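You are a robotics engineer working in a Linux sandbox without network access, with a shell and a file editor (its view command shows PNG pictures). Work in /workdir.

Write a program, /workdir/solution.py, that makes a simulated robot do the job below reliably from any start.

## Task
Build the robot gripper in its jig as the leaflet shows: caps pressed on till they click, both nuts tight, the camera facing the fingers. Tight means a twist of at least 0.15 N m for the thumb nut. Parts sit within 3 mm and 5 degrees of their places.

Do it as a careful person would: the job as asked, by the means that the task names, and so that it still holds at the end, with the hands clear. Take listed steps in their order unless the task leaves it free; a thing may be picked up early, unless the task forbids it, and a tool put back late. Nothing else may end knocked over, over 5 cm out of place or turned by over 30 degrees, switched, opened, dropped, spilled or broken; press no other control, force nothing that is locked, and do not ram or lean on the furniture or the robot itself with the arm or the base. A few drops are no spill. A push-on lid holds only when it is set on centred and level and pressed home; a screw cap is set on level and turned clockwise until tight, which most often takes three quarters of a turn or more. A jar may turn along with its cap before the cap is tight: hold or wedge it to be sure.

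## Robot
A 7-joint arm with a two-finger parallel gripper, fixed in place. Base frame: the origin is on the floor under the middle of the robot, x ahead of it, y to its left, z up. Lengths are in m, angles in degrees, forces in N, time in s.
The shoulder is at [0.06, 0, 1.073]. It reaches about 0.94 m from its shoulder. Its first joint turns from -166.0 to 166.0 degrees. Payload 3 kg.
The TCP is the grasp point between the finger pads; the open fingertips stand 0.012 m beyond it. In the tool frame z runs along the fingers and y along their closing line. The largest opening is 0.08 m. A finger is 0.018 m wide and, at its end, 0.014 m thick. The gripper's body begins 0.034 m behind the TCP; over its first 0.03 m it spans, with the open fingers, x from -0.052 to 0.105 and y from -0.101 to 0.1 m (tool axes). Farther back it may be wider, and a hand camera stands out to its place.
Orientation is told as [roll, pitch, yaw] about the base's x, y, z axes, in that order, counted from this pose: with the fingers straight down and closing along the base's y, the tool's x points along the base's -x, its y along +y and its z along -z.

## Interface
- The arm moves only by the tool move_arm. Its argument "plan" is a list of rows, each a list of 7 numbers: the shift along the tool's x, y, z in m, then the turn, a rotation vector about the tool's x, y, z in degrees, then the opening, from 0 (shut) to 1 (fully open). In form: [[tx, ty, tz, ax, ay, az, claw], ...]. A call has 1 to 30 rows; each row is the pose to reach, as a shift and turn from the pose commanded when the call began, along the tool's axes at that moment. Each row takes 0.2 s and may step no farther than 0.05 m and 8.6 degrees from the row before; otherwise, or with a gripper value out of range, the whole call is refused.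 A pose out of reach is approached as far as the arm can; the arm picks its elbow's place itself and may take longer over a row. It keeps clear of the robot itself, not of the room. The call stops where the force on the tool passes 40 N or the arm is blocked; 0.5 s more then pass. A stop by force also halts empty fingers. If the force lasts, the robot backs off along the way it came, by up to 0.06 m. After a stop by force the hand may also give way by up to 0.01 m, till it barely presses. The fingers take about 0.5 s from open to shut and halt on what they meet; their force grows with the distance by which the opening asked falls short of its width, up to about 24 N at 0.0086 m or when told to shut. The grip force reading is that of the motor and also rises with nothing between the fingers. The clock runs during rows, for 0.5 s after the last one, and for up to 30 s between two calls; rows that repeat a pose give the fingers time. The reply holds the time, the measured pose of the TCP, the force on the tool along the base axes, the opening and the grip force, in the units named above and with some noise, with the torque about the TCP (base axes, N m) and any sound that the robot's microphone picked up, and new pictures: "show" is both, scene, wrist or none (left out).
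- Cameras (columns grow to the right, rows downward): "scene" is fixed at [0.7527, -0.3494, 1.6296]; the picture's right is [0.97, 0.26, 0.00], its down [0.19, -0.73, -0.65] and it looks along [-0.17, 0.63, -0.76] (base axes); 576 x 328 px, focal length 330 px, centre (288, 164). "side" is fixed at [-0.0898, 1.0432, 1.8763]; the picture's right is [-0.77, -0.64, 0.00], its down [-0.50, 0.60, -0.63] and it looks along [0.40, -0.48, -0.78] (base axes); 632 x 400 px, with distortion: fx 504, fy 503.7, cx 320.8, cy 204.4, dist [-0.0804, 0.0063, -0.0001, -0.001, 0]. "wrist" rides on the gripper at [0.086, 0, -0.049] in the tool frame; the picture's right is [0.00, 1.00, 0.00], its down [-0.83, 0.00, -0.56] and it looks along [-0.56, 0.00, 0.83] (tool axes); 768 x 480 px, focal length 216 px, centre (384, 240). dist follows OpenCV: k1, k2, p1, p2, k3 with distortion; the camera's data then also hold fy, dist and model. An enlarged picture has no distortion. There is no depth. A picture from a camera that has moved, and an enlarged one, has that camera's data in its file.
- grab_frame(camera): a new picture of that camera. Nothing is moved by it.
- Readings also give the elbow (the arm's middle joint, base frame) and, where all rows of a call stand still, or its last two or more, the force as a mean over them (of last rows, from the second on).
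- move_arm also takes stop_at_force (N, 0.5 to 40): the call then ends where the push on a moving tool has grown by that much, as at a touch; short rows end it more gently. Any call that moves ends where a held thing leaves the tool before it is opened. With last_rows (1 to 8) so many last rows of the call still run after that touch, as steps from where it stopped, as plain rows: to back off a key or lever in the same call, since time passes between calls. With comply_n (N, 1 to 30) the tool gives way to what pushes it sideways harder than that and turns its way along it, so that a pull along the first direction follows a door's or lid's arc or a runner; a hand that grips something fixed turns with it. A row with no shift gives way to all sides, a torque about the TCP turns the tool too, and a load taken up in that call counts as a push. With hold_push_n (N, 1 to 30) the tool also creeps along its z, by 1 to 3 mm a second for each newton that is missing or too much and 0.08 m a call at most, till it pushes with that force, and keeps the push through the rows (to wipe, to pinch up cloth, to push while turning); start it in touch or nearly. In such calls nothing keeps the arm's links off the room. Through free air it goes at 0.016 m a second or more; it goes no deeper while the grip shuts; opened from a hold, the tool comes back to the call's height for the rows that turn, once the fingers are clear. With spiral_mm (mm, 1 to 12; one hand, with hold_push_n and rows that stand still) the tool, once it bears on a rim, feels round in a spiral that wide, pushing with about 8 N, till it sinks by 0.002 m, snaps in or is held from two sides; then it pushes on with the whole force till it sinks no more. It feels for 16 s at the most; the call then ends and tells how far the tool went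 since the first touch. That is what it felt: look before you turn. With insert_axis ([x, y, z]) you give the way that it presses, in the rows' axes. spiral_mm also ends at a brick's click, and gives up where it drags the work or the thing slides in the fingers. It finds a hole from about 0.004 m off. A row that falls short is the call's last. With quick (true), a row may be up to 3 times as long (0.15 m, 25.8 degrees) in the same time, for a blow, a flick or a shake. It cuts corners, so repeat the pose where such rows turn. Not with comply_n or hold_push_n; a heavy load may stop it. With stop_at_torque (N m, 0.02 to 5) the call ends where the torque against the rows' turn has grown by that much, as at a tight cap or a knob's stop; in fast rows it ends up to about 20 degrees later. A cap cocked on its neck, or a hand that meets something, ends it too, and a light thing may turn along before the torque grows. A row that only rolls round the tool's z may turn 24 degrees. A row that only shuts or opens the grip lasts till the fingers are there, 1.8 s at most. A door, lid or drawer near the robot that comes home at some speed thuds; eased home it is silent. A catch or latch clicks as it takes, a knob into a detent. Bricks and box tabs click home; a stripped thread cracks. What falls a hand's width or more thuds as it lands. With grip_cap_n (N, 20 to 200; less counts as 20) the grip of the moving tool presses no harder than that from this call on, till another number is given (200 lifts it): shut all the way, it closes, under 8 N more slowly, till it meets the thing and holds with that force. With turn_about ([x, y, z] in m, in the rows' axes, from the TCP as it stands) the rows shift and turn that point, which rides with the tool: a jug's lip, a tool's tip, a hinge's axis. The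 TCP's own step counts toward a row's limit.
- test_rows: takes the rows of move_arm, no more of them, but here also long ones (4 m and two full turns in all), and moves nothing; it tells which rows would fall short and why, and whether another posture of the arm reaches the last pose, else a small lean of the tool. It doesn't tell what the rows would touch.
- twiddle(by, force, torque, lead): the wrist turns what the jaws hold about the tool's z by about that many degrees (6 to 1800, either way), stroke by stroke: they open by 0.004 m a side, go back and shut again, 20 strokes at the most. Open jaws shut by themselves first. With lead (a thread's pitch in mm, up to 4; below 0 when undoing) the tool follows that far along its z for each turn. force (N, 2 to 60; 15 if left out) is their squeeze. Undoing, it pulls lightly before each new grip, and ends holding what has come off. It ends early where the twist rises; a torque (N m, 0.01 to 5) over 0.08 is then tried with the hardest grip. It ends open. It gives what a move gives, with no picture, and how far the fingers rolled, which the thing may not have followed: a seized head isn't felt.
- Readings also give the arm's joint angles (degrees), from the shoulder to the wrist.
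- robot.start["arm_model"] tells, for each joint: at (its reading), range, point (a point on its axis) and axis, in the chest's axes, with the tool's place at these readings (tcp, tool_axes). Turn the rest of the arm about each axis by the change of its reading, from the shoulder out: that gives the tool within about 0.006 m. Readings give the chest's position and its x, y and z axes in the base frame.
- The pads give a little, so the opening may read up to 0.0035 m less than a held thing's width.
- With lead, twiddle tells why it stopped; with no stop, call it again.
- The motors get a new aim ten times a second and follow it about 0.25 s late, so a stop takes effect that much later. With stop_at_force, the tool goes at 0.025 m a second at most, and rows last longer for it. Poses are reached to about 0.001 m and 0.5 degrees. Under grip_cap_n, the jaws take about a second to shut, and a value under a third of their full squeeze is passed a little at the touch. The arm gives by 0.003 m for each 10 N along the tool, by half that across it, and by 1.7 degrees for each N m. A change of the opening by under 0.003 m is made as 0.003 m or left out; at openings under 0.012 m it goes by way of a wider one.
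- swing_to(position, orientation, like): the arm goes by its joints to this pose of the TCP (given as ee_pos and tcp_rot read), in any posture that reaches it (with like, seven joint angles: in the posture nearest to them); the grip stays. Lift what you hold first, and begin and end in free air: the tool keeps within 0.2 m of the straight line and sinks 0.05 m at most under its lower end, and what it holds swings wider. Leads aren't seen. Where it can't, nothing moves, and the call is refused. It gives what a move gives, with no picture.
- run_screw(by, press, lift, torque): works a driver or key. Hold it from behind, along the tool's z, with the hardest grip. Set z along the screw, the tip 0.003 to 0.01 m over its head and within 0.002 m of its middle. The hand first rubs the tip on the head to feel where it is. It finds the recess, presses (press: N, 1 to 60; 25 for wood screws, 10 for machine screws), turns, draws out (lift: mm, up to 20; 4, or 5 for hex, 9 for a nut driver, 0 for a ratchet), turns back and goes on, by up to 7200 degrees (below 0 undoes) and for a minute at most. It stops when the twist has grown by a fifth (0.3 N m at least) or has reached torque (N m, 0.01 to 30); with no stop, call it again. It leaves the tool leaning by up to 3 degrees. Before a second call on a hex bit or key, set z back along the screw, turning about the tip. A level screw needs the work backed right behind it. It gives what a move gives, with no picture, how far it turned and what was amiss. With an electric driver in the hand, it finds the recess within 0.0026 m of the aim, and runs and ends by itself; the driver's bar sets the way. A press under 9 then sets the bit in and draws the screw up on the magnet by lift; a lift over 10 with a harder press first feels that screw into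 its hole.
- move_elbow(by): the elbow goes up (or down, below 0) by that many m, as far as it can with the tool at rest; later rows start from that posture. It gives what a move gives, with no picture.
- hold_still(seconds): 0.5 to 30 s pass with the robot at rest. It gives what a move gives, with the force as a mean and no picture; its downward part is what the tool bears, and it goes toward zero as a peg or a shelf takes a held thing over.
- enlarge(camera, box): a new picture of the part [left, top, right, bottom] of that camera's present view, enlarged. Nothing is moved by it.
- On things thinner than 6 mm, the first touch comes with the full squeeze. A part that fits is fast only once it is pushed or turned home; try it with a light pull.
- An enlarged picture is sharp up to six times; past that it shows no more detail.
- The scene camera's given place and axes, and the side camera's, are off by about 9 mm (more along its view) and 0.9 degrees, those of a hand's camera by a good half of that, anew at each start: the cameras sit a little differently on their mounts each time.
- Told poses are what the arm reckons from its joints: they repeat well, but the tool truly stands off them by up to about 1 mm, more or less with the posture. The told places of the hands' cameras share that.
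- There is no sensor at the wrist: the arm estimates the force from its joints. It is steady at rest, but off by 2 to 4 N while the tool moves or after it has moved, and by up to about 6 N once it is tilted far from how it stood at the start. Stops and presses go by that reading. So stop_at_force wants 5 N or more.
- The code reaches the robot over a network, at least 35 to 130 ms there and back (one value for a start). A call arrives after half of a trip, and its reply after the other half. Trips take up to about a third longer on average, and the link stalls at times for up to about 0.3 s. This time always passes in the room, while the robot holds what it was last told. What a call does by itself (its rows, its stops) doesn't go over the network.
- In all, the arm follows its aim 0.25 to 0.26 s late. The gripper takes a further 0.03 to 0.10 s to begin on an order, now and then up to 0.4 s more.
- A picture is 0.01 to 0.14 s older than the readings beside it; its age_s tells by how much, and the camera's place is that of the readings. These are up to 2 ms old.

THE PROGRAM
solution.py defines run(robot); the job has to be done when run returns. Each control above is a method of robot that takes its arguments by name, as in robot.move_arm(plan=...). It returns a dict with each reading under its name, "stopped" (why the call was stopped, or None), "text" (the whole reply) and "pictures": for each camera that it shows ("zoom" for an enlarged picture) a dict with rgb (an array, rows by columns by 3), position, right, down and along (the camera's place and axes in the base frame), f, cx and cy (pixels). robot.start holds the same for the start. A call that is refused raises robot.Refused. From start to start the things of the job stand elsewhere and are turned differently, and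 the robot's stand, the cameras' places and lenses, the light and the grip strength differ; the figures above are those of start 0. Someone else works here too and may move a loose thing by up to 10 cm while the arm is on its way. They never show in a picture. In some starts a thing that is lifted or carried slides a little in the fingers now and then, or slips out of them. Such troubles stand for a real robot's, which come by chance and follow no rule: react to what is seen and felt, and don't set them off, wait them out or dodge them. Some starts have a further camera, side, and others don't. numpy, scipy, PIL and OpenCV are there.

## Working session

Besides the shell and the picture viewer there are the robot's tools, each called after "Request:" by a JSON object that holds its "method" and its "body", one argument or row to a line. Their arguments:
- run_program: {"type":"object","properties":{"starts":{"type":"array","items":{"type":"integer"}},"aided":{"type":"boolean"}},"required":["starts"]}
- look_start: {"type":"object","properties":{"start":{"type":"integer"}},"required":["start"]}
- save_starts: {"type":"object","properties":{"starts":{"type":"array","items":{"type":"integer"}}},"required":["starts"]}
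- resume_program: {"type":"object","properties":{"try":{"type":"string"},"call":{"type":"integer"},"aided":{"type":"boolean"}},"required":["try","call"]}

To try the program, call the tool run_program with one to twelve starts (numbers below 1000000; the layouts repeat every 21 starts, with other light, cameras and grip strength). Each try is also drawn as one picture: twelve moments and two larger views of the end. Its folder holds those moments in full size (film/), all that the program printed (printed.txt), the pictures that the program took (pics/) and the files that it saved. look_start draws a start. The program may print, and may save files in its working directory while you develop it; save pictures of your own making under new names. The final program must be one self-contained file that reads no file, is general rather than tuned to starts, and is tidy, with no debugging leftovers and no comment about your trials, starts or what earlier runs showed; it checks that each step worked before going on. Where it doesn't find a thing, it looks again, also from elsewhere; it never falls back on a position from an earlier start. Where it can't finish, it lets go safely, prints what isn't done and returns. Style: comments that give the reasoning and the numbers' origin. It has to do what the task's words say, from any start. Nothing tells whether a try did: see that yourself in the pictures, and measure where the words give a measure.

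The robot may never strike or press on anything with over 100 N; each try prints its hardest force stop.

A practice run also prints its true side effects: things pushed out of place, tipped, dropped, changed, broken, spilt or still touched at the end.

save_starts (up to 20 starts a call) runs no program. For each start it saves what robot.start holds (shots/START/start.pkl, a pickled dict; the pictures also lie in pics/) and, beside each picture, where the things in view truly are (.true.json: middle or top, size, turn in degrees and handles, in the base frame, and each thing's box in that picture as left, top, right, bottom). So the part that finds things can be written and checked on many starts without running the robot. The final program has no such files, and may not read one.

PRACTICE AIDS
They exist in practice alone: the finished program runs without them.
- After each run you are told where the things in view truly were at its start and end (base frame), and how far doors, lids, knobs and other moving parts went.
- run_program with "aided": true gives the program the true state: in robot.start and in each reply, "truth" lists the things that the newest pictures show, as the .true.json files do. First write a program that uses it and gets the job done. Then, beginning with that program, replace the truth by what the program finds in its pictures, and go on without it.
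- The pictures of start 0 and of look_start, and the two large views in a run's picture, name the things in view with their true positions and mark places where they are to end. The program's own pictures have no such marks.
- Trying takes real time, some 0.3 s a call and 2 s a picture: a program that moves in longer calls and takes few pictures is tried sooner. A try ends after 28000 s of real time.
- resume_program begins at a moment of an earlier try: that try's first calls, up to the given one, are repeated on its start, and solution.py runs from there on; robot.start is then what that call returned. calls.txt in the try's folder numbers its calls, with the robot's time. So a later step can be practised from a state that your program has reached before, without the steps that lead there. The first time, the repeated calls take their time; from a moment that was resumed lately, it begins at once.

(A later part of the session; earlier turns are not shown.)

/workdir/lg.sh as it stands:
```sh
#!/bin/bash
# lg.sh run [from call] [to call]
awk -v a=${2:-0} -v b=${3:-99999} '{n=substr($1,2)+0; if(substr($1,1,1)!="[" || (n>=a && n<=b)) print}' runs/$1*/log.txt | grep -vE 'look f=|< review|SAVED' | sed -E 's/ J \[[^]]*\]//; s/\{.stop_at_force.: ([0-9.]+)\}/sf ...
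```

```bash
cd /workdir && cat src/65_grasp.py src/60_plan.py
```

```text
# A grasp: the hold, the tool's pose in the part's axes, the way back from there, its cost, the opening that it comes
# with and, if it suits the part's seat, the turn of the part in that seat.
Grasp = collections.namedtuple("Grasp", "hold tool back cost opening turn", defaults=(0, None))


@functools.lru_cache(maxsize=64)
def grasps(kind, up=(0.0, 0.0, 1.0), pitches=(0, 8, 15, -15, 30, -30, 45)):
    """All ways of putting the tool on the holds of a part in whose axes `up` points up.

    The hand can set a part down with up to 45 degrees of pitch, so for a fallen part it leans toward the part's top.
    """
    out = []
    for hold in kind.holds:
        depths = [(hold.depth, 0)] if up[2] > 0.98 else [(hold.depth + 2.5, 0), (hold.depth, 0.5), (hold.depth / 2, 2)]
        for closing in hold.closings:
            lean = math.degrees(math.asin(min(abs(np.dot(closing, up)), 1)))
            if lean > 25:
                continue
            axes, side = pose(*hold.middle), np.cross(closing, up) / np.linalg.norm(np.cross(closing, up))
            axes[:3, :3] = np.transpose([side, closing, np.cross(side, closing)])
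            for pitch, (depth, shy), aside in itertools.product(pitches, depths, {0, -hold.leeway, hold.leeway}):
                # A pitched fingertip meets the part with its low corner, so that corner goes toward the middle.
                corner = math.copysign(8.8, pitch)
                tool = axes @ tool_pose(corner * (1 - abs(pitch) / 45) + aside, 0, -depth, 0, pitch) @ pose(corner, 0, -TIP)
                cost = hold.cost + shy + abs(pitch) / 8 + 0.7 * abs(aside) + lean / 5
                out.append(Grasp(hold, tool, axes[:3, 2], cost + max(tilt_of(tool @ DOWN) - 47, 0) / 3))
    return out


# The gap between each finger and the part, the room kept round the fingers, and the cost of having no more.
ROOMS = ((5.0, 5.0, 0.0), (4.0, 2.5, 0.6), (3.0, 1.5, 1.4), (2.2, 0.9, 3.0))


def roomiest(relief, T, width, slide=0.0, own=None):
    """(cost, opening, rise) of the roomiest way to stand at T with open jaws, raised by `slide` at most; or None.

    own: the shape of the part between the jaws and the tool's pose in its axes, if that has to be missed too.
    """
    if not in_reach(T):
        return None
    options = []
    for gap, margin, cost in ROOMS:
        points = hand_points(width + 2.4, width + 2 * gap, margin)
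        rise = max(relief.rise(T, points), 0.0)
        if rise <= slide and not (own and own[0].contains(apply(own[1], points[points[:, 2] > -40]), 0.3).any()):
            options.append((cost + 0.5 * rise + abs(unpack(T)[5] - 30) / 150, width + 2 * gap, rise))
            if rise == 0:
                break
    return min(options, default=None)


def suited_grasps(relief, step):
    """The upright grasps that leave the hand room at a step's seat."""
    out, rooms, seat = [], {}, relief.jig @ step.seat
    for grasp in grasps(step.kind, pitches=(0,)):
        options = []
        for yaw in range(0, 360, step.kind.period or 10):
            T = seat @ pose(yaw=yaw) @ grasp.tool
            key = grasp.hold, tuple(np.rint(T[:2].ravel() * 20))
            if key not in rooms:
                rooms[key] = roomiest(relief, T, grasp.hold.width, step.slide)
            if rooms[key]:
                options.append((rooms[key][0], yaw))
        if options:
            out.append(grasp._replace(cost=grasp.cost + min(options)[0], turn=pose(yaw=min(options)[1])))
    return out


def best_grasp(relief, kind, T, options, doubt=0.0):
    """The best of these grasps for a part at pose T, with its opening and whole cost; None if none has room.

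    doubt: a random cost of up to so much on each, so that a grasp that has failed isn't chosen again and again.
    """
    best = None
    for cost, grasp in sorted(((grasp.cost + doubt * CHANCE.random(), grasp) for grasp in options), key=lambda o: o[0]):
        if best and cost >= best.cost:
            break
        room = roomiest(relief, T @ grasp.tool, grasp.hold.width, own=(kind.shape, grasp.tool))
        if room and (not best or cost + room[0] < best.cost):
            best = grasp._replace(opening=room[1], cost=cost + room[0])
    return best


def resting_place(jig, things, kind, tool, width, here, suited):
    """(pose, opening, drop) for setting down a part, held at `tool` in its axes, so that it is better to take anew.

    It is stood upright if the hand can turn it so far (at the table's edge, where the camera can hang below the
    top); a part that is upside down gets there by way of its side. It may be let go up to 20 degrees short.
    """
    def standing(tilt):
        T = twist([0, 0, 0, *(-lean * tilt / max(angle, 1))])
        return shifted(T, *-apply(T, kind.middle)[:2], -apply(T, kind.shape.corners)[:, 2].min())

    relief, crowd, lean = Relief(jig, things), Relief(jig, things, 45), lean_of(tool @ DOWN)
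    angle = float(np.linalg.norm(lean))
    spots = apply(jig, level(np.mgrid[-510:511:30, -170:191:20].reshape(2, -1).T, 0))
    spots = spots[np.abs(np.linalg.norm(spots[:, :2] - SHOULDER[:2], axis=1) - 590) < 160]
    distances = np.linalg.norm(spots[:, :2] - here[:2], axis=1)
    for rest, short in itertools.product((0, 90, 180), (0, 10, 20)):
        if abs(angle - rest) - short > 50:
            continue
        stance, settled = standing(rest + math.copysign(short, angle - rest)), standing(rest)
        room = max(15, np.ptp(apply(stance, kind.shape.corners)[:, 2])) if rest or short else 15    # to fall over in
        again = grasps(kind, tuple(settled[2, :3].round(3))) if rest else suited
        again = sorted(again, key=lambda grasp: grasp.cost)[:80]
        free, best = Relief(jig, things, room), None
        for k, yaw in itertools.product(np.argsort(distances), range(0, 360, 20)):
            if not again or best and distances[k] / 100 > best[0] - again[0].cost - 0.8:
                break
            T = pose(*spots[k], yaw) @ stance
            edge = apply(inv(jig) @ T, kind.shape.corners)[:, 1].min() - BENCH[0, 1]
            if edge < room or free.rise(T, kind.body[::3]) > 0.5:
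                continue
            down = roomiest(relief, T @ tool, width, 6 if kind.middle[2] < 20 else 1)    # tall parts bear no drop
            grasp = down and best_grasp(relief, kind, pose(*spots[k], yaw) @ settled, again)
            if grasp:
                cost = down[0] + grasp.cost + distances[k] / 100 + max(60 - edge, 0) / 30
                cost += 2.5 * (crowd.rise(T, kind.body[::3]) > 0.5)      # it might be in another part's way
                if not best or cost < best[0]:
                    best = cost, T, *down[1:]
        if best:
            return best[1:]
    return None


def drag_plan(jig, things, kind, T):
    """(tool pose, shift) for drawing a part, with the shut fingertips on its top, to where it can be grasped; or None.

    The pads hold better on a part than the part does on the table, so it follows them wherever they press on it.
    """
    relief, wide, own = Relief(jig, things), Relief(jig, things, 3), Relief(jig, [(kind.shape, T)])
    middle, hand, spots, tools, plans = apply(T, kind.middle), hand_points(0, 0, 0.0), [], [], []
    grid = level(np.mgrid[-70:71:2, -70:71:2].reshape(2, -1).T + middle[:2], jig[2, 3])
    tops = own.depths(np.eye(4), grid[:, None] + level(ring(0, 0, 2.5, 6), 0))
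    costs = np.linalg.norm((grid - middle)[:, :2], axis=1) / 14 - tops[:, 0] / 20        # central and high is best
    for k in sorted(np.flatnonzero((tops.min(1) > 3) & (np.ptp(tops, axis=1) < 1)), key=costs.item):
        if all(np.linalg.norm(grid[k] - spot) > 13 for spot in spots):
            spots.append(grid[k])
            for yaw, pitch in itertools.product(range(0, 360, 15), (0, 15, 30, 45)):
                tool = tool_pose(*(grid[k] + (0, 0, tops[k, 0])), yaw, pitch) @ pose(5.8 * bool(pitch), 0, -TIP)
                if in_reach(tool) and own.rise(tool, hand) < 4 and wide.rise(tool, hand) < -1.5:
                    tools.append((costs[k] + pitch / 15, tool))
    tools.sort(key=lambda rated: rated[0])
    options = grasps(kind, tuple(T[2, :3].round(2)))
    for length in (40, 70, 100, 140):
        for shift in ring(0, 0, length, 16):
            stages, end = np.linspace(0, shift, length // 10 + 1)[1:], shifted(T, *shift)
            if (apply(inv(jig) @ end, kind.shape.corners)[:, 1].min() < BENCH[0, 1] + 30
                    or any(wide.rise(shifted(T, *stage), kind.body) > 1.5 for stage in stages)):
                continue
            cost, tool = next(((cost, tool) for cost, tool in tools if in_reach(shifted(tool, *shift))
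                               and all(wide.rise(shifted(tool, *stage), hand) < -1.5 for stage in stages)), (0, None))
            grasp = tool is not None and best_grasp(relief, kind, end, options)
            if grasp:
                plans.append((cost + grasp.cost + length / 30, tool, shift))
        if plans and min(plan[0] for plan in plans) < 7:
            break
    return min(plans, key=lambda plan: plan[0])[1:] if plans else None


# ---------------------------------------------------------------- planning holds and ways

class Relief:
    """The height of whatever stands on the bench, grown sideways by margin, in cells of half a millimetre."""

    def __init__(self, jig, things, margin=0.0):
        self.jig, self.to_cells = jig, np.diag([2.0, 2, 1, 1]) @ pose(*(100 - BENCH.min(0))) @ inv(jig)
        self.heights = np.zeros((2 * (np.ptp(BENCH, axis=0) + 200)).astype(int)[::-1], np.float32)
        self.heights[:max(0, round(2 * (95 - margin)))] = -200          # before the table's edge there is air
        solids = [apply(self.to_cells @ T, solid) for shape, T in things for solid in shape.solids]
        for solid in sorted(solids, key=lambda solid: solid[:, 2].max()):
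            outline, top = cv2.convexHull((16 * solid[:, :2]).astype(np.int32)), float(solid[:, 2].max())
            cv2.fillConvexPoly(self.heights, outline, top, shift=4)
            if margin:
                cv2.polylines(self.heights, [outline], True, top, round(4 * margin), shift=4)

    def depths(self, T, points):
        """How deep each of these points, at pose T, is under the relief."""
        cells = apply(self.to_cells @ T, points)
        index = np.clip(np.rint(cells[..., :2]).astype(int), 0, np.array(self.heights.shape[::-1]) - 1)
        return self.heights[index[..., 1], index[..., 0]] - cells[..., 2]

    def rise(self, T, points):
        """How far these points, at pose T, have to be raised to be clear of everything (below 0: they are)."""
        return float(self.depths(T, points).max())

    def route(self, start, end, radius):
        """Points of the ground plan over which a load of this radius can be carried low.

        Should it slip, it then falls only a little way and on the open table, not into the jig or over the edge.
        """
        heights = np.maximum(self.heights[::20, ::20], 0)
        index = np.arange(heights.size).reshape(heights.shape)
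        plan = 10.0 * np.argwhere(index >= 0)[:, ::-1] + BENCH.min(0) - 100
        spots = apply(self.jig, level(plan, 0))
        lift = np.maximum(swell(heights, radius / 10), swell(heights, 9) - 46)      # the body is 46 mm over the tips
        on_jig = ((plan > PLATE.min(0) - 20) & (plan < PLATE.max(0) + 20)).all(1)
        beyond = np.maximum(BENCH[0, 1] + 50 - plan[:, 1], np.linalg.norm(spots[:, :2] - SHOULDER[:2], axis=1) - 740)
        cost = 1 + lift.ravel() / 15 + 6 * on_jig + np.maximum(beyond, 0) / 4
        a, b = (np.concatenate([part.ravel() for part in parts]) for parts in (
            (index[:-1], index[:, :-1], index[:-1, :-1], index[:-1, 1:]),
            (index[1:], index[:, 1:], index[1:, 1:], index[1:, :-1])))
        graph = coo_matrix(((cost[a] + cost[b]) * np.linalg.norm(plan[a] - plan[b], axis=1), (a, b)), (cost.size,) * 2)
        first, last = (np.linalg.norm(spots[:, :2] - point[:2], axis=1).argmin() for point in (start, end))
        onward, path = csgraph.dijkstra(graph, False, last, True)[1], [first]
        while path[-1] != last:
            path.append(onward[path[-1]])
        return [spots[path[k:k + 5], :2].mean(0) for k in range(len(path) - 4)]


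def skin(x0, x1, y0, y1, z, spacing, filled=True):
    """Points on a level rectangle, or only on its rim."""
    axes = [np.linspace(a, b, math.ceil((b - a) / spacing) + 1) for a, b in ((x0, x1), (y0, y1))]
    grid = np.stack(np.meshgrid(*axes), -1).reshape(-1, 2)
    return level(grid if filled else grid[np.isin(grid[:, 0], (x0, x1)) | np.isin(grid[:, 1], (y0, y1))], z)


@functools.lru_cache(maxsize=256)
def hand_points(narrowest, widest, margin):
    """Points of what the hand sweeps between two openings, in the tool's axes, grown sideways by margin.

    Felt against the jig's posts, a finger is 14.7 mm thick over its last 15 mm and then swells by 0.57 mm a mm.
    """
    points = []
    for height in (0, 3, 7, 11, 15, 18, 21, 24, 27, 30, 34, 38):
        half, thick = 8.8 + 0.04 * height + margin, 14.7 + 0.57 * max(height - 15, 0) + margin
        finger = skin(-half, half, narrowest / 2, widest / 2 + thick, TIP + 0.7 - height, 2.5, height == 0)
        points += [finger, finger * (1, -1, 1)]
    m = 2 + margin
    points += [skin(-22 - m, 22 + m, -102 - m, 102 + m, -32, 3.3),             # body
               skin(-33 - m, 33 + m, -104 - m, 104 + m, -43, 4, False),
               skin(-55 - m, 105 + m, -104 - m, 104 + m, -75, 12, False),
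               skin(-52 - m, -20, -22 - m, 22 + m, -38, 4),                    # cable box
               skin(20, 68, -16 - m, 16 + m, -46, 4), skin(66 - m, 105 + m, -16 - m, 16 + m, -31, 4)]      # camera
    points += [level(ring(0, 0, 65 + m), z) for z in (-110, -150, -200)]       # wrist
    return np.concatenate(points)


def overreach(T):
    """By how much a pose lies beyond the arm's reach, with 10 mm kept in hand.

    The arm's links span 0.719 m to the wrist, which is 0.207 m behind the TCP and 0.088 m to the side.
    """
    flange = T[:3, 3] - 207 * T[:3, 2] - SHOULDER
    along = flange @ T[:3, 2]
    return math.hypot(along, math.sqrt(max(flange @ flange - along ** 2, 0)) - 88) - 709


def in_reach(T):
    return overreach(T) < 0 and -98 < unpack(T)[5] < 188     # the last joint ends at about -105 and 195 degrees


def drawn_in(T):
    """The pose T, moved toward the shoulder if it is out of reach."""
    for _ in range(3):
        T = shifted(T, *-max(overreach(T), 0) * heading(azimuth(T[:3, 3])))
    return T


def way(relief, start, end, points, clearance, via=None):
    """Poses from start to end: straight up, across with this clearance under these points of the tool, and down.

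    Over the points `via` it follows the relief closely; a straight way doesn't go down and up again.
    """
    path = [start] + between(start, end, clearance / 3, 2.5, via or ())
    if len(path) < 4:                        # hardly a move: the relief's own margin covers it
        return between(start, end, clearance / 2) + [end] * 2
    along = np.r_[0, np.cumsum([max(np.linalg.norm(b[:2, 3] - a[:2, 3]), 4) for a, b in zip(path, path[1:])])]
    for _ in range(3):                       # what is drawn in to be within reach may then need another height
        need = np.array([T[2, 3] + relief.rise(T, points) + clearance for T in path])
        need[[0, -1]] = np.maximum(need[[0, -1]], (start[2, 3], end[2, 3]))
        z = (need - np.maximum(np.abs(along[:, None] - along) - clearance, 0)).max(1)    # rises early, at 45 degrees
        if not via:
            z = np.minimum(np.maximum.accumulate(z), np.maximum.accumulate(z[::-1])[::-1])
        path = [shifted(T, z=height - T[2, 3]) for T, height in zip(path, z)]
        if max(map(overreach, path)) < 3:
            break
        path = [drawn_in(T) for T in path]
    up, down = between(start, path[0], clearance), between(path[-1], end, clearance / 2)
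    # The arm follows a quarter of a second late; a repeated pose keeps it from cutting a corner.
    return up + path[::3] + path[-1:] * 2 + down + [end] * 2
```

```bash
cd /workdir && grep -a 'hardest press' runs/031_start*/log.txt | cut -c1-700 | head; W=220 ./lg.sh 031_start19 366 460 | grep -aE '\] [<>] |loose' | grep -avE 'measure|< refit|close_on' | cut -c1-260
```

```text
runs/031_start38/log.txt:[373 1862]     move_arm 16  t1015 [616.1 262.7 782.2] [ -2.   44.  118.2] F [0.8 0.3 0.8] w14.8 g24 J [-84 -83 114 106  41  45 -98] STOP stopped in row 14: the arm was blocked (forearm on something outside) {'the forearm leant on something, up to 52 N': '', 'hardest press of base, trunk or arm so far': '52 N', 'stops so far': 1}
runs/031_start38/log.txt:[374 1882]     move_arm 10  t1023 [615.1 260.9 783.3] [ -1.2  44.6 118.9] F [ 0.3 -0.5  0.6] w14.8 g24 J [-84 -83 114 106  40  45 -99] STOP stopped in row 9: the arm was blocked (forearm on something outside) {'the forearm leant on something, up to 45 N': '', 'hardest press of base, trunk or arm so far': '52 N', 'stops so far': 2}
runs/031_start38/log.txt:[375 1964]     move_arm 10  t1052 [614.7 258.5 784.5] [ -0.7  44.7 119.8] F [ 0.1 -1.1  0.9] w14.8 g24 J [-84 -83 114 107  40  45 -99] STOP stopped in row 9: the arm was blocked (forearm on something outside) {'the forearm leant on something, up to 43 N': '', 'hardest press of base, trunk or arm so far': '52 N', 'stops so far': 3}
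runs/031_start38/log.txt:[376 1972]     move_arm 21 {'stop_at_force': 6} t1054 [616.2 260.3 784.1] [ -1.7  44.5 119. ] F [-0.1 -0.8  1.3] w14.8 g24 J [-84 -83 114 107  40  44 -99] STOP stopped in row 6: the arm was blocked (forearm on something outside) {'the forearm leant on something, up to 46 N': '', 'hardest press of base, trunk or arm so far': '52 N', 'stops so far': 4}
runs/031_start38/log.txt:[377 1975]     move_arm 1  t1055 [616.2 260.2 784. ] [ -1.8  44.4 118.9] F [-0.1 -0.8  1.6] w21.8 g0 J [-84 -83 114 107  40  44 -99]  {'the forearm leant on something, up to 7 N': '', 'hardest press of base, trunk or arm so far': '52 N', 'stops so far': 4}
runs/031_start38/log.txt:[378 1978]     move_arm 5 {'stop_at_force': 15} t1057 [615.9 259.9 797.8] [ -1.7  44.4 119. ] F [ 0.2  0.6 -0.2] w21.8 g0 J [-84 -81 113 108  39  45 -99]  {'the forearm leant on something, up to 7 N': '', 'hardest press of base, trunk or arm so far': '52 N', 'stops so far': 4}
runs/031_start38/log.txt:[379 1981]     move_arm 22  t1062 [612.1 257.7 976.2] [-0.2  8.1 55.1] F [ 0.8  0.5 -0.5] w80.1 g0 J [-92 -58  98 101  52  81 -61]  {'hardest press of base, trunk or arm so far': '52 N', 'stops so far': 4}
runs/031_start38/log.txt:[381 1986]     move_arm 21  t1068 [615.6 261.3 828.7] [ -0.2   0.3 -40.2] F [ 0.6  0.5 -0.3] w80.1 g0 J [-92 -74 104 107  79  72  25]  {'hardest press of base, trunk or arm so far': '52 N', 'stops so far': 4}
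runs/031_start38/log.txt:[383 1990]     move_arm 22  t1074 [616.3 260.4 828.7] [-0.1 -0.1 70.5] F [-0.7  0.3 -0.7] w80.1 g0 J [-94 -68 109 108  73  66 -85]  {'hardest press of base, trunk or arm so far': '52 N', 'stops so far': 4}
runs/031_start38/log.txt:[385 1995]     move_arm 21  t1080 [616.  261.1 829. ] [  0.   -0.1 179.9] F [ 0.6 -0.5 -0.7] w80.1 g0 J [ -98  -59  116  108   64   59 -191]  {'hardest press of base, trunk or arm so far': '52 N', 'stops so far': 4}
[366 1825] < find_pose cap -> (1.00, [ 220.7 -146.2 11.7 -92.7 179.9])
[366 1825] < inspect cap [ 220. -146.4 8. ] -> cap 1.00 [ 220.7 -146.2 11.7 -92.7 179.9]
[366 1825] < search cap [ 154.3 -149.7 24.2] -> cap 1.00 [ 220.7 -146.2 11.7 -92.7 179.9]
[366 1825] < recover -> cap 1.00 [ 220.7 -146.2 11.7 -92.7 179.9]
[366 1826] < next_part cap of the left gear link -> cap 1.00 [ 220.7 -146.2 11.7 -92.7 179.9]
[366 1826] > pick cap 1.00 [ 220.7 -146.2 11.7 -92.7 179.9]
[369 1838] < confirm cap 1.00 [ 220.7 -146.2 11.7 -92.7 179.9] -> cap 1.00 [ 220.7 -146.2 11.4 -92.5 179.4]
[373 1846] < pick cap 1.00 [ 220.7 -146.2 11.7 -92.7 179.9] -> True
[373 1846] > put_down
[373 1852] < resting_place cap -> ([ 209.5 -155.9 8. 130. 90. ], 20.40, 5.63)
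[375 1866] < look_at_held -> .
[378 1873] > search cap [ 210. -150. 8.]
[380 1878] > inspect cap [ 209.8 -149.7 8. ]
[386 1902] < find_pose cap -> (0.97, [ 209.3 -155.6 7.5 -4.9 90. ])
[386 1902] < inspect cap [ 209.8 -149.7 8. ] -> cap 1.00 [ 209.3 -155.6 7.5 -4.9 90. ]
[386 1902] < search cap [ 210. -150. 8.] -> cap 1.00 [ 209.3 -155.6 7.5 -4.9 90. ]
[386 1902] < put_down -> None
[386 1902] < next_part cap of the left gear link -> cap 1.00 [ 209.3 -155.6 7.5 -4.9 90. ]
[386 1902] > pick cap 1.00 [ 209.3 -155.6 7.5 -4.9 90. ]
[389 1913] < confirm cap 1.00 [ 209.3 -155.6 7.5 -4.9 90. ] -> cap 1.00 [ 209.2 -155.6 6.7 -5.1 89.8]
[393 1921] < pick cap 1.00 [ 209.3 -155.6 7.5 -4.9 90. ] -> True
[393 1921] > put_down
[393 1953] < resting_place cap -> ([ 209.9 -131. 1.4 -34.6 10. ], 24.00, 5.04)
[395 1993] < look_at_held -> .
[398 2002] > search cap [ 210. -130. 7.2]
[400 2007] > inspect cap [ 208.9 -136.3 8. ]
[406 2029] < find_pose cap -> (1.00, [ 208.8 -135.7 -0.4 14.9 0.2])
[406 2029] < inspect cap [ 208.9 -136.3 8. ] -> cap 1.00 [ 208.8 -135.7 -0.4 14.9 0.2]
[406 2029] < search cap [ 210. -130. 7.2] -> cap 1.00 [ 208.8 -135.7 -0.4 14.9 0.2]
[406 2029] < put_down -> None
[406 2029] < next_part cap of the left gear link -> cap 1.00 [ 208.8 -135.7 -0.4 14.9 0.2]
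[406 2029] > pick cap 1.00 [ 208.8 -135.7 -0.4 14.9 0.2]
[409 2038] < confirm cap 1.00 [ 208.8 -135.7 -0.4 14.9 0.2] -> cap 1.00 [ 208.7 -135.1 -1. 14.9 0.2]
[413 2045] < pick cap 1.00 [ 208.8 -135.7 -0.4 14.9 0.2] -> True
[413 2045] > insert cap of the left gear link
[416 2062] < look_at_held . . -> .
[419 2071] < lower cap of the left gear link [-53. 42.3 72.9 49.8 0.1] 1.70 False -> True
[419 2071] > press [-53. 42.3 72.9 49.8 0.1] 26.00
[422 2086] < press [-53. 42.3 72.9 49.8 0.1] 26.00 -> None
[423 2087] < insert cap of the left gear link -> True
[424 2089] < check cap of the left gear link -> True
[424 2089] < do cap of the left gear link -> None
[424 2089] loose camera 0.68 [-340.8 -161.9 0. 43.8 0. ]; pad 0.79 [165.9 -4. 0. 68.7 0. ]; cover 0.78 [255.7 5.7 0. -93.1 0. ]; pad 0.77 [ 472.3 -80. 0. -127.4 0. ]; nut 0.95 [246. 146. 0. 45. 0.]; nut 0.91 [224.7 238. 
[424 2089] > do cap of the left guide link
[424 2089] > search cap
[436 2117] > inspect cap [ 85.6 -36.9 8. ]
[442 2137] < find_pose cap -> (0.10, [ 44.7 -45.7 15.9 40.6 84.8])
[442 2137] < inspect cap [ 85.6 -36.9 8. ] -> None
[442 2137] > inspect cap [62. 50.3 16. ]
[449 2161] < find_pose cap -> (0.06, [ 51.4 60.7 12.6 -127.6 118.7])
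[449 2161] < inspect cap [62. 50.3 16. ] -> None
[449 2161] > inspect cap [ 11.8 -65.7 20. ]
[456 2185] < find_pose cap -> (0.63, [ 1.3 -61. 64.6 18.9 108.4])
[456 2185] < inspect cap [ 11.8 -65.7 20. ] -> cap 1.00 [ 1.3 -61. 64.6 18.9 108.4]
[456 2185] < search cap -> cap 1.00 [ 1.3 -61. 64.6 18.9 108.4]
[456 2186] < drag_plan cap -> None
[456 2186] > withdraw
[457 2193] < withdraw -> None
```

```bash
cd /workdir && W=260 ./lg.sh 031_start24 385 460 | grep -aE '\] [<>] |loose' | grep -avE 'measure|close_on' | cut -c1-400
```

```text
[385 1908] < press [-53.8 42.2 73.1 90.4 0. ] 26.00 -> None
[386 1909] < insert cap of the left gear link -> True
[387 1912] < check cap of the left gear link -> True
[387 1912] < do cap of the left gear link -> None
[387 1912] loose camera 0.86 [-332.6 116.8 0. -27. 0. ]; pad 0.85 [ 97.9 174.8 -0. -78.2 0. ]; cover 0.78 [507. 97.1 0. 96. 0. ]; pad 0.73 [397.6 62.2 0. 7.4 0. ]; cover 0.33 [-80.2 55.9 0. 134.7 0. ]; cap 0.48 [-412.8 31.8 0. 45. 0. ]; cap 0.35 [-444.4 2.7 0.
[387 1912] > do cap of the left guide link
[387 1918] < drag_plan cap -> None
[387 1928] < drag_plan cap -> None
[387 1928] < shut_in -> None
[387 1935] < next_part cap of the left guide link -> cap 0.48 [-412.8 31.8 0. 45. 0. ]
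[387 1935] > pick cap 0.48 [-412.8 31.8 0. 45. 0. ]
[389 1951] < refit cap 0.48 [-412.8 31.8 0. 45. 0. ] . . -> None
[389 1951] < confirm cap 0.48 [-412.8 31.8 0. 45. 0. ] -> None
[389 1951] > search cap [-412.8 31.8 6. ]
[391 1956] > inspect cap [-232.2 250.1 8. ]
[398 1980] < find_pose cap -> (0.59, [-236.7 271.3 73. -60.8 98.3])
[398 1980] < inspect cap [-232.2 250.1 8. ] -> None
[403 1996] > inspect cap [-339.4 112.5 8. ]
[409 2016] < find_pose cap -> (0.61, [-335.2 121.7 13.7 78.4 176.3])
[409 2016] < inspect cap [-339.4 112.5 8. ] -> None
[409 2016] > inspect cap [-56.6 54.6 24. ]
[416 2043] < find_pose cap -> (0.66, [-19.5 54.4 21.2 22.1 155.1])
[416 2043] < inspect cap [-56.6 54.6 24. ] -> cap 1.00 [-19.5 54.4 21.2 22.1 155.1]
[416 2043] < search cap [-412.8 31.8 6. ] -> cap 1.00 [-19.5 54.4 21.2 22.1 155.1]
[416 2043] < pick cap 0.48 [-412.8 31.8 0. 45. 0. ] -> False
[416 2044] < drag_plan cap -> None
[416 2045] < drag_plan cap -> None
[416 2049] < drag_plan cap -> None
[416 2049] < shut_in -> None
[416 2054] < drag_plan cap -> None
[416 2055] < drag_plan cap -> None
[416 2057] < drag_plan cap -> None
[416 2057] > search cap
[429 2093] > inspect cap [327.4 226.7 8. ]
[436 2113] < find_pose cap -> (0.69, [334. 274.6 93.7 163.1 100.4])
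[436 2113] < inspect cap [327.4 226.7 8. ] -> cap 1.00 [334. 274.6 93.7 163.1 100.4]
[436 2113] < search cap -> cap 1.00 [334. 274.6 93.7 163.1 100.4]
[436 2113] < drag_plan cap -> None
[436 2113] > withdraw
[437 2118] < withdraw -> None
```

```bash
cd /workdir && cat src/50_find.py src/55_parts.py; cat mont.py dev.py t22.py
```

```text
# ---------------------------------------------------------------- finding things

JIG = jig_shape()


def find_jig(picture, table):
    """The jig's pose in a picture from above, or None. Rectangles of its plate's size are tried in turn."""
    step, half = 2.0, 300
    centre = picture.on_level(picture.cx, 0.7 * picture.cy, table)[:2]
    (x0, y0, _), (x1, y1, top) = JIG.solids[0].min(0), JIG.solids[0].max(0)
    w, h = round((x1 - x0) / 2 / step), round((y1 - y0) / 2 / step)
    axis = (np.arange(2 * half) - half) * step
    uv = picture.project(level(np.stack(np.meshgrid(axis, axis), -1).reshape(-1, 2) + centre, table + top))
    plan = np.c_[sample(picture.blurred(1), uv).mean(1), picture.inside(uv)].reshape(2 * half, -1, 2)
    guesses = []
    for yaw in range(0, 180, 3):
        turned = cv2.warpAffine(plan, cv2.getRotationMatrix2D((half, half), yaw, 1), plan.shape[:2])
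        slopes = np.array([cv2.Sobel(turned[..., 0], -1, *order) for order in ((1, 0), (0, 1))])
        slopes *= turned[..., 1] / (np.hypot(*slopes) + 0.04)
        long, short = (np.sqrt(cv2.dilate(np.abs(cv2.blur(s * np.abs(s), size)), np.ones((3, 3))))
                       for s, size in zip(slopes, ((1, 2 * h), (2 * w, 1))))
        score = sum(np.roll(long, s * w, 1) + np.roll(short, s * h, 0) for s in (-1, 1))
        for _ in range(4):
            v, u = np.unravel_index(score.argmax(), score.shape)
            guesses.append((score[v, u], pose(*centre, table, yaw) @ pose(axis[u], axis[v])))
            score[max(v - 8, 0):v + 9, max(u - 8, 0):u + 9] = 0
    view, best = inv(picture.camera), (0.6, None)        # the jig itself gets 0.7 or more, other things up to 0.55
    for _, plate in sorted(guesses, key=lambda guess: -guess[0])[:20]:
        for flip in (0, 180):
            T = plate @ pose(yaw=flip) @ pose(0, -(y0 + y1) / 2)
            fit = Fit([(picture, JIG, lambda x: view @ T @ twist(x), ())], [8, 8, 10, 0.5, 0.5, 4], (6, 4, 2.5, 1.5))
            if fit.support > best[0] and fit.count > 200:
                best = fit.support, T @ twist(fit.x)
    return best[1]


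def find_jaws(picture, mount):
    """A first correction of the camera's mount, which may be a centimetre off, from a picture of the fingers."""
    sights = [(picture, jaws_shape(round(picture.width, 1)), lambda x: inv(mount @ twist(x)), ())]
    starts = [(x, y, z, 0, 0, 0) for x in range(-12, 13, 4) for y in range(-12, 13, 4) for z in range(-12, 13, 6)]
    fits = [Fit(sights, [20, 20, 20, 0, 0, 0.5], (3, 1.5, 0.7), start) for start in starts]
    return mount @ twist(max(fits, key=lambda fit: fit.count).x)


def calibrate(mount, jig, views, close):
    """The camera's mount and the jig's pose that agree with views of the jig and a close one of the fingers."""
    def seen(k):                             # each view also gets an error of the arm's own, x[10 + 6 k:]
        back = inv(views[k].tool) @ jig
        return lambda x: inv(twist(x[10 + 6 * k:16 + 6 * k]) @ mount @ twist(x[:6])) @ back @ pose(*x[6:10])

    sights = [(view, JIG, seen(k), [(view.jaws[0], inv(mount))]) for k, view in enumerate(views)]
    sights.append((close, jaws_shape(round(close.width, 1)), lambda x: inv(mount @ twist(x[:6])), ()))
    spread = [2, 2, 2, 0.7, 0.7, 0.7, 5, 5, 8, 1] + [0.3, 0.3, 0.3, 0.06, 0.06, 0.06] * len(views)
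    fit = Fit(sights, spread, (5, 4, 3, 2, 1.2, 0.7, 0.45, 0.45))
    return mount @ twist(fit.x[:6]), jig @ pose(*fit.x[6:10]), fit.support


# The parts' ranges of hue once the table is taken as white. Gleaming brass overexposes and so turns greenish.
HUES = {"red": (-15, 12.5), "orange": (12.5, 33), "yellow": (33, 85), "green": (110, 146), "teal": (169, 203),
        "blue": (203, 237)}
TELLING = ["black", *HUES]
CHANCE = np.random.default_rng(0)
BENCH = rect(-600, 600, -200, 500)           # the table top in the jig's axes
FIXTURES = [(board_shape(420), (-40, 250), 16), (board_shape(210), (360, 220), 20),
            (spool_shape(), (-456, 370), 0), (holder_shape(), (-405, 0), 0)]


def find_fixture(pictures, shape, near, swing):
    """A fixture's pose within 0.1 m and `swing` degrees of `near`, or None: the strongest outlines, then a fit."""
    shifts = level(np.stack(np.meshgrid(*[np.arange(-100, 101, 4.0)] * 2), -1).reshape(-1, 2), 0)
    best = 0.5, None
    for picture in pictures:
        view, blockers = inv(picture.camera), picture.blockers([])
        if picture.inside(picture.project(apply(near, shape.corners))).mean() < 0.9:
            continue
        edges = Edges(picture, shape, view @ near, blockers, 240)
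        points, across = edges.points[edges.outline], edges.across[edges.outline]
        gap, guesses = max(3 * edges.scale, 1.5), []
        for yaw in range(-swing, swing + 1, 2):
            uv = picture.project(apply(near @ pose(yaw=yaw), points) + shifts[:, None])
            step = np.subtract(*(sample(picture.blurred(gap / 3), uv + s * gap * across) for s in (-1, 1)))
            score = np.minimum(np.linalg.norm(step, axis=2), 0.08).sum(1)
            guesses += [(score[k], shifted(near @ pose(yaw=yaw), *shifts[k])) for k in np.argsort(-score)[:6]]
        for _, T in sorted(guesses, key=lambda guess: -guess[0])[:6]:
            fit = Fit([(picture, shape, lambda x: view @ T @ pose(*x), blockers)], [10, 10, 0, swing], (6, 4, 2))
            if fit.support > best[0]:
                best = fit.support, T @ pose(*fit.x)
    return best[1]


def paint(size, project, eye, shape, T):
    """An image that tells for each pixel which of the shape's solids shows there, counted from 1.

    The jig's plate is left out: it is nearly as light as the table, and a part may come to lie on it.
    """
    image = np.zeros(size[::-1], np.uint8)
    away = apply(T, shape.centres) - eye
    for k in np.argsort(-np.linalg.norm(away * (0.5, 0.5, 1), axis=1)):
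        if shape.colours[k] != "plate":
            outline = np.clip(project(apply(T, shape.solids[k])), -2000, 2000)
            cv2.fillConvexPoly(image, cv2.convexHull((16 * outline).astype(np.int32)), int(k + 1), shift=4)
    return image


class Colours:
    """A picture shrunk to about a pixel a millimetre and sorted into the telling colours.

    What lies off the table or behind a known thing of a like colour counts neither for nor against a part.
    """

    def __init__(self, picture, jig, known):
        self.picture, self.eye, self.table = picture, picture.camera[:3, 3], jig[2, 3]
        distance = np.linalg.norm(picture.on_level(picture.cx, picture.cy, self.table) - self.eye)
        self.shrink = min(1.0, 1.2 * distance / picture.f)
        self.scale = self.shrink * picture.f / distance
        small = cv2.resize(picture.rgb, None, fx=self.shrink, fy=self.shrink, interpolation=cv2.INTER_AREA)
        size = small.shape[1::-1]
        grid = np.stack(np.meshgrid(*(np.arange(n) for n in size)), -1).reshape(-1, 2)
        spots = apply(inv(jig), self.on_level(grid, self.table)).reshape(*small.shape)
        bench = ((spots[..., :2] > BENCH.min(0) + 2) & (spots[..., :2] < BENCH.max(0) - 2)).all(-1)
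        open_ = {colour: bench.copy() for colour in TELLING}
        for shape, T in known + [picture.jaws]:
            if apply(inv(picture.camera) @ T, shape.corners)[:, 2].min() > 5:
                hidden = grow(paint(size, self.project, self.eye, shape, T) > 0, 1.5 * self.scale)
                for colour in TELLING:
                    if colour == "black" or colour in shape.colours or "white" in shape.colours:
                        open_[colour] &= ~hidden
        bare = small[open_["black"]] if open_["black"].sum() > 100 else small.reshape(-1, 3)
        white = np.median(bare[bare.sum(1) >= np.median(bare.sum(1))], axis=0)
        hue, purity, light = cv2.split(cv2.cvtColor((small / white).astype(np.float32), cv2.COLOR_RGB2HSV))
        around = cv2.morphologyEx(light, cv2.MORPH_CLOSE, np.ones((round(35 * self.scale),) * 2))
        vivid = (purity > 0.3) & (purity * light > 0.11)
        shows = {colour: vivid & ((hue - low) % 360 < high - low) for colour, (low, high) in HUES.items()}
        dark = light < 0.6 * np.clip(around, 0.72, 1)    # black parts are 0.2 to 0.45 as bright as the table
        shows["black"] = dark & ~np.any(list(shows.values()), axis=0)
        self.open = {colour: open_[colour].astype(np.float32) for colour in TELLING}
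        self.shows = {colour: shows[colour] * self.open[colour] for colour in TELLING}

    def project(self, points):
        return (self.picture.project(points) + 0.5) * self.shrink - 0.5

    def on_level(self, uv, z):
        return self.picture.on_level(*((np.asarray(uv) + 0.5) / self.shrink - 0.5).T, z)

    def blobs(self, colour):
        """The pixels of each patch of a colour."""
        joined = cv2.morphologyEx(self.shows[colour].astype(np.uint8), cv2.MORPH_CLOSE, np.ones((3, 3)))
        count, labels, stats, _ = cv2.connectedComponentsWithStats(joined)
        return [np.argwhere(labels == k)[:, ::-1] for k in range(1, count) if stats[k, 4] > 25 * self.scale ** 2]

    def area(self, kind, T):
        """How many pixels of its telling colour a part at this pose shows."""
        shift = 150 - self.project(apply(T, kind.middle))
        which = paint((300, 300), lambda points: self.project(points) + shift, self.eye, kind.shape, T)
        return (np.array(["", *kind.shape.colours]) == kind.colour)[which].sum()

    def match(self, kind, T, blob_size):
        """Slides the look of a part at pose T over a blob: how well it agrees at best (0 to 1), and at which pose."""
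        uv = self.project(apply(T, kind.shape.corners))
        margin = round(6 * self.scale)
        corner = np.floor(uv.min(0)).astype(int) - margin
        size = np.ceil(uv.max(0)).astype(int) + margin - corner
        which = paint(size, lambda points: self.project(points) - corner, self.eye, kind.shape, T)
        names = np.array(["clear", *kind.shape.colours])
        looks = {colour: (names == colour)[which] for colour in TELLING if colour in names}
        rim = grow(np.any(list(looks.values()), axis=0), margin) & ~grow((names != "clear")[which], 1)
        slack = np.maximum(blob_size - np.ptp(uv, axis=0), 0).astype(int) // 2 + round(14 * self.scale)

        def slide(image, look):
            window = cv2.warpAffine(image, np.c_[np.eye(2), slack - corner], tuple(size + 2 * slack))
            return cv2.matchTemplate(window, look.astype(np.float32), cv2.TM_CCORR)

        agreed = sum(slide(self.shows[colour], look) for colour, look in looks.items())
        due = sum(slide(self.open[colour], look) for colour, look in looks.items())
        whole = sum(look.sum() for look in looks.values())
        score = agreed / (due + 0.3 * (whole - due) + slide(self.shows[kind.colour], rim) + 1)
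        v, u = np.unravel_index(score.argmax(), score.shape)
        middle = apply(T, kind.middle)
        moved = self.on_level(self.project(middle) + (u, v) - slack, middle[2])
        return float(score[v, u]), shifted(T, *(moved - middle))


def swell(image, pixels):
    size = 2 * max(1, round(pixels)) + 1
    return cv2.dilate(image, cv2.getStructuringElement(cv2.MORPH_ELLIPSE, (size, size)))


def grow(mask, pixels):
    return swell(mask.astype(np.uint8), pixels) > 0


def on_plate(jig, point):
    plan = apply(inv(jig), point)[:2]
    return bool(((plan > PLATE.min(0)) & (plan < PLATE.max(0))).all())


def find_parts(picture, jig, known, kinds):
    """(score, kind, pose) of whatever stands on the table in this picture and looks like one of these kinds."""
    colours, view, blockers, found = Colours(picture, jig, known), inv(picture.camera), picture.blockers(known), []
    for kind in kinds:
        for blob in colours.blobs(kind.colour):
            spot = pose(*colours.on_level(blob.mean(0), colours.table + kind.middle[2])[:2], colours.table)
            if on_plate(jig, spot[:3, 3]):
                continue
            guesses = [spot @ pose(yaw=yaw) @ pose(*-kind.middle[:2]) for yaw in range(0, kind.period or 1, 10)]
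            areas = [colours.area(kind, T) for T in guesses[::9]]
            if not 0.35 * min(areas) < len(blob) < 2.6 * max(areas):     # half hidden, or touching its twin
                continue
            matches = [colours.match(kind, T, np.ptp(blob, axis=0)) for T in guesses]
            scores = np.array([score for score, _ in matches])
            peaks = (scores >= np.roll(scores, 1)) & (scores >= np.roll(scores, -1)) & (scores > 0.45)
            for k in sorted(np.flatnonzero(peaks), key=lambda k: -scores[k])[:4]:
                T = matches[k][1]
                fit = Fit([(picture, kind.shape, lambda x: view @ T @ about(kind.middle, pose(*x)), blockers)],
                          [4, 4, 0, 8 * bool(kind.period)], (4, 3, 2, 1.2) if kind.period else (2, 1.2))
                T = T @ about(kind.middle, pose(*fit.x))
                found.append((colours.match(kind, T, 0)[0] * fit.support, kind, T))
    return found


def edge_gaps(view, known):
    """For 8 directions, how far each pixel is from an edge that runs that way and belongs to no known thing, in mm."""
    picture, size = view.picture, view.open["black"].shape[::-1]
    small = cv2.resize(picture.blurred(1), size, interpolation=cv2.INTER_AREA)
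    du, dv = ((1000 * cv2.Sobel(small, -1, k, 1 - k)).astype(np.int16) for k in (1, 0))
    explained = np.zeros(size[::-1], np.uint8)
    blockers = picture.blockers(known)
    for shape, T in blockers:
        edges = Edges(picture, shape, T, [other for other in blockers if other[1] is not T], 4000)
        for u, v in np.rint((edges.uv + 0.5) * view.shrink - 0.5).astype(int).tolist():
            cv2.circle(explained, (u, v), 2, 1, -1)
    new = (cv2.Canny(du, dv, 70, 140, L2gradient=True) > 0) & (explained == 0)
    way = np.degrees(np.arctan2(-du.sum(2), dv.sum(2)))
    return np.array([cv2.distanceTransform(np.uint8(~new | (np.abs(wrap(way - angle, 180)) > 20)), cv2.DIST_L2, 3)
                     for angle in np.arange(0, 180, 22.5)]) / view.scale


def tumbled_guesses(views, relief, known, kind, point):
    """Poses, any way up, in which a part near this point agrees with the colours and edges of several views.

    Some hundred poses, the best of many random ones, take ever smaller random steps and keep those that help.
    """
    shape, compass, targets, normal, right = kind.shape, ring(0, 0, 1, 16), [], 0.01 * np.eye(3), 0.01 * point
    chosen = CHANCE.permutation(len(shape.points))
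    chosen = chosen[np.argsort(~shape.sharp[chosen] & (CHANCE.random(len(chosen)) < 0.7), kind="stable")[:200]]
    points, shades = shape.points[chosen] - kind.middle, np.array([*shape.colours, "clear"])[shape.owner[chosen]]
    dyed, own = ~np.isin(shades, ("clear", "steel")), np.isin(shades, (kind.colour, "brass"))
    for view in views:
        blobs = [(len(blob) ** 0.5 - np.linalg.norm(blob - view.project(point), axis=1).min(), blob)
                 for blob in view.blobs(kind.colour)]
        if blobs:
            blob = max(blobs, key=lambda rated: rated[0])[1]
            bare = (sum(view.shows.values()) == 0).astype(np.uint8)
            gaps = np.minimum(cv2.distanceTransform(bare, cv2.DIST_L2, 3) / view.scale, 1 + 7 * view.open["black"])
            targets.append((view, gaps, np.minimum(edge_gaps(view, known), 5), np.percentile(blob @ compass.T, 99, 0)))
            ray = view.on_level(blob.mean(0), view.table) - view.eye
            aside = np.eye(3) - np.outer(ray, ray) / (ray @ ray)
            normal, right = normal + aside, right + aside @ view.eye
    if len(targets) < 2:
        return []

    def misfit(turns, middles):
        turns = turns.transpose(0, 2, 1)
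        placed, along = middles[:, None] + points @ turns, shape.tangents[chosen] @ turns
        floating = np.clip(-relief.depths(np.eye(4), placed).max(1) - 1, 0, 15)
        total = 0.3 * floating + np.maximum(relief.jig[2, 3] - placed[..., 2].min(1), 0)
        for view, gaps, edges, extents in targets:
            uv = view.project(placed)
            du, dv = np.moveaxis(view.project(placed + along) - uv, 2, 0)
            u, v = np.moveaxis(np.clip(np.rint(uv), 0, np.array(gaps.shape[::-1]) - 1).astype(int), 2, 0)
            eyes = ((view.eye - middles)[:, None] @ turns.transpose(0, 2, 1))[:, 0]
            a, b = (eyes @ n[chosen].T - (points * n[chosen]).sum(1) for n in (shape.n1, shape.n2))
            shown = np.where(shape.sharp[chosen], np.maximum(a, b) > 0, a * b < 0)
            total += 2 * gaps[v, u][:, dyed].mean(1)                     # of the part outside the colours
            total += np.clip((extents - (uv[:, own] @ compass.T).max(1)) / view.scale, 0, 8).mean(1)     # the reverse
            way = np.rint(np.arctan2(dv, du) * 8 / np.pi).astype(int) % 8
            total += 5 * (edges[way, v, u] * shown).sum(1) / shown.sum(1)
        return total

    count = 4000 + 150 * round(kind.radius)  # half of them nearly upright, and three in four resting on something
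    turns = Rotation.random(count, CHANCE).as_matrix()
    turns[::2] = Rotation.from_euler("xyz", CHANCE.normal(0, (12, 12, 999), (count // 2, 3)), True).as_matrix()
    middles = np.linalg.solve(normal, right) + CHANCE.normal(0, kind.radius / 5, (count, 3))
    lift = relief.depths(np.eye(4), middles[:, None] + points @ turns.transpose(0, 2, 1))
    middles[:, 2] += np.where(np.arange(count) < count / 4, 0, np.percentile(lift, 97, axis=1))
    costs = misfit(turns, middles)
    for size in np.geomspace(1, 0.1, 60):
        order = np.argsort(costs)
        k = np.r_[order[:round(50 + 300 * size)], np.repeat(order[:5], 25)]      # the best get more tries
        steps = CHANCE.normal(0, size, (len(k), 6)) * CHANCE.uniform(0.2, 1.5, (len(k), 1))
        tried = Rotation.from_rotvec(steps[:, :3] * 4 / kind.radius).as_matrix() @ turns[k], middles[k] + 3 * steps[:, 3:]
        for j, cost in enumerate(misfit(*tried)):
            if cost < costs[k[j]]:
                turns[k[j]], middles[k[j]], costs[k[j]] = tried[0][j], tried[1][j], cost
    guesses, axes = [], [2] if kind.period < 360 else [0, 2]
    for k in np.argsort(costs):
        if len(guesses) < 14 and all((turns[k] * T[:3, :3]).sum(0)[axes].min() < 0.94 for T in guesses):
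            guesses.append(pose(*middles[k]))
            guesses[-1][:3, :3] = turns[k]
    return [T @ pose(*-kind.middle) for T in guesses]


def unlikely(relief, kind, T):
    """By about how many mm a pose has a part floating in the air, or sunk in the table or the jig."""
    body = apply(inv(relief.jig) @ T, kind.body)
    return max(-relief.rise(T, kind.body) - 2, -body[:, 2].min() - 2, 0) + 30 * JIG.contains(body, -2).mean()


def find_pose(pictures, relief, known, kind, point, guesses):
    """(support, pose) of a part that lies any way up near a point, from close pictures taken from several sides."""
    def fitted(T, reaches, play):            # each view may also be shifted by the arm's own error, x[6 + 3 k:]
        middle = apply(T, kind.middle)
        sights = [(picture, kind.shape, lambda x, k=k, view=inv(picture.camera):
                   view @ shifted(about(middle, twist(x)), *x[6 + 3 * k:9 + 3 * k]) @ T, picture.blockers(near))
                  for k, picture in enumerate(pictures)]
        fit = Fit(sights, [3, 3, 3, 10, 10, 10] + [play] * 3 * len(pictures), reaches)
        T = about(middle, twist(fit.x)) @ T
        trust = math.exp(-unlikely(relief, kind, T) / 5)
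        return fit.merit * trust, fit.support * trust, T

    near = [(shape, T) for shape, T in known if np.linalg.norm(apply(T, shape.corners) - point, axis=1).min() < 150]
    upright = [T for picture in pictures for _, _, T in find_parts(picture, relief.jig, known, [kind])
               if np.linalg.norm(apply(T, kind.middle)[:2] - point[:2]) < 40]
    tumbled = tumbled_guesses([Colours(picture, relief.jig, known) for picture in pictures], relief, near, kind, point)
    rough = sorted((fitted(T, (4, 3, 2, 1.2), 0) for T in [*guesses, *upright, *tumbled]), key=lambda fit: -fit[0])
    if not rough:
        return 0.0, None
    centre = (kind.shape.corners.min(0) + kind.shape.corners.max(0)) / 2
    flips = [about(centre, twist([0, 0, 0, *turn])) for turn in 180 * np.eye(3)] + [pose(yaw=a) for a in kind.twins]
    rivals = [T for _, _, T in rough[:4]] + [rough[0][2] @ flip for flip in flips]
    return max((fitted(T, (3, 2, 1.2, 0.7, 0.45), 0.4) for T in rivals), key=lambda fit: fit[0])[1:]


import sys, cv2, numpy as np
def mont(files, out, cols=3, w=None, labels=True):
    ims=[cv2.imread(f) if isinstance(f,str) else f for f in files]
    if w: ims=[cv2.resize(i,(w,int(i.shape[0]*w/i.shape[1])),interpolation=cv2.INTER_AREA if i.shape[1]>w else cv2.INTER_CUBIC) for i in ims]
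    H=max(i.shape[0] for i in ims); W=max(i.shape[1] for i in ims)
    rows=(len(ims)+cols-1)//cols
    M=np.zeros((rows*H,cols*W,3),np.uint8)
    for k,i in enumerate(ims):
        r,c=divmod(k,cols); M[r*H:r*H+i.shape[0],c*W:c*W+i.shape[1]]=i
        if labels:
            t=files[k].split('/')[-1] if isinstance(files[k],str) else str(k)
            cv2.putText(M,t,(c*W+3,r*H+14),0,0.45,(0,255,255),1)
    cv2.imwrite(out,M)
if __name__=='__main__':
    mont(sys.argv[4:],sys.argv[1],int(sys.argv[2]),int(sys.argv[3]) or None)
import sys,pickle,glob,json,time
import numpy as np
np.set_printoptions(suppress=True,linewidth=200,precision=2)
def load(*names):
    g={}
    src=''
    for n in names: src+=open(glob.glob(f'/workdir/src/{n}*.py')[0]).read()
    exec(compile(src,'src','exec'),g); return g
def overlay(g,pic,items,blockers=(),crop=None,gam=0.55,zoom=1):
    import cv2
    im=(255*(pic.rgb[...,::-1]/255.)**gam).astype(np.uint8).copy()
    if zoom!=1: im=cv2.resize(im,None,fx=zoom,fy=zoom,interpolation=cv2.INTER_CUBIC)
    inv=g['inv']; C=inv(pic.camera)
    for k,(shape,T) in enumerate(items):
        bl=[(s,C@U) for s,U in list(blockers)+[it for j,it in enumerate(items) if j!=k]]
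        e=g['Edges'](pic,shape,C@T,bl,most=3000)
        for (u,v),o in zip(e.uv,e.outline):
            u,v=int(round((u+.5)*zoom-.5)),int(round((v+.5)*zoom-.5))
            if 0<=u<im.shape[1] and 0<=v<im.shape[0]: im[v,u]=(0,0,255) if o else (255,0,255)
    return im
"""replay find_pose calls: t22.py run[:call,...] ... [--show]"""
from dev import *
import cv2,re,os
from mont import mont
g=load('00','10','20','30','40','50','55','57','60','65','70'); globals().update({k:v for k,v in g.items() if not k.startswith('__')})
if 'EW' in os.environ: g['EW']=float(os.environ['EW'])
K={s.kind.name:s.kind for s in STEPS}
def getpic(d,n):
    dd,tool,mount,width,st=pickle.load(open(f'{d}/p{n:03d}.pkl','rb')); return Picture(dict(dd,rgb=cv2.imdecode(dd['rgb'],1)),tool,mount,width),st
def cases(d):
    cur=None
    for l in open(d+'/log.txt',errors='ignore'):
        m=re.match(r'\[(\d+) \d+\] > inspect ([a-z ]+) \[([^\]]*)\]( \.)?',l)
        if m: cur=[m[2],np.array(m[3].split(),float),[],bool(m[4])]
        elif cur and 'look f=' in l: cur[2].append(int(l[1:].split()[0]))
        elif cur and '< find_pose' in l: yield (*cur,l.split('->')[1].split('cpu')[0].strip()); cur=None
def known_of(st,least=SURE):
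    jig=st['jig']; return [(JIG,jig)]+[(FIXTURES[k][0],T) for k,T in st['fixtures']]+[(STEPS[k].kind.shape,jig@STEPS[k].seat) for k in st['built']]+[(K[n].shape,T) for s,n,T in st['loose'] if s>=least]
if __name__=='__main__':
  ims=[]
  for a in [a for a in sys.argv[1:] if a[0]!='-']:
    run,_,calls=a.partition(':')
    for d in sorted(glob.glob('runs/'+run)):
        for name,pt,ns,guessed,old in cases(d):
            if calls and str(ns[-1]) not in calls.split(','): continue
            ps=[getpic(d,n) for n in ns]; st=ps[-1][1]; ps=[p for p,_ in ps]; jig=st['jig']; kn=known_of(st); t=time.process_time()
            sup,T=find_pose(ps,Relief(jig,kn),kn,K[name],apply(jig,pt),[])
            U=inv(jig)@T if T is not None else np.eye(4)
            print(d[5:],ns[-1],name,'G' if guessed else '','old',re.sub(' +',' ',old),'new %.2f'%sup,np.r_[U[:3,3],yaw_of(U),tilt_of(U)].round(1),'%.0fs'%(time.process_time()-t),flush=True)
            if '--show' in sys.argv and T is not None: ims+=[overlay(g,p,[(K[name].shape,T)],kn+[p.jaws]) for p in ps]
  if ims: mont(ims,'v/a.png',3,int(os.environ.get('MW',600)))
```

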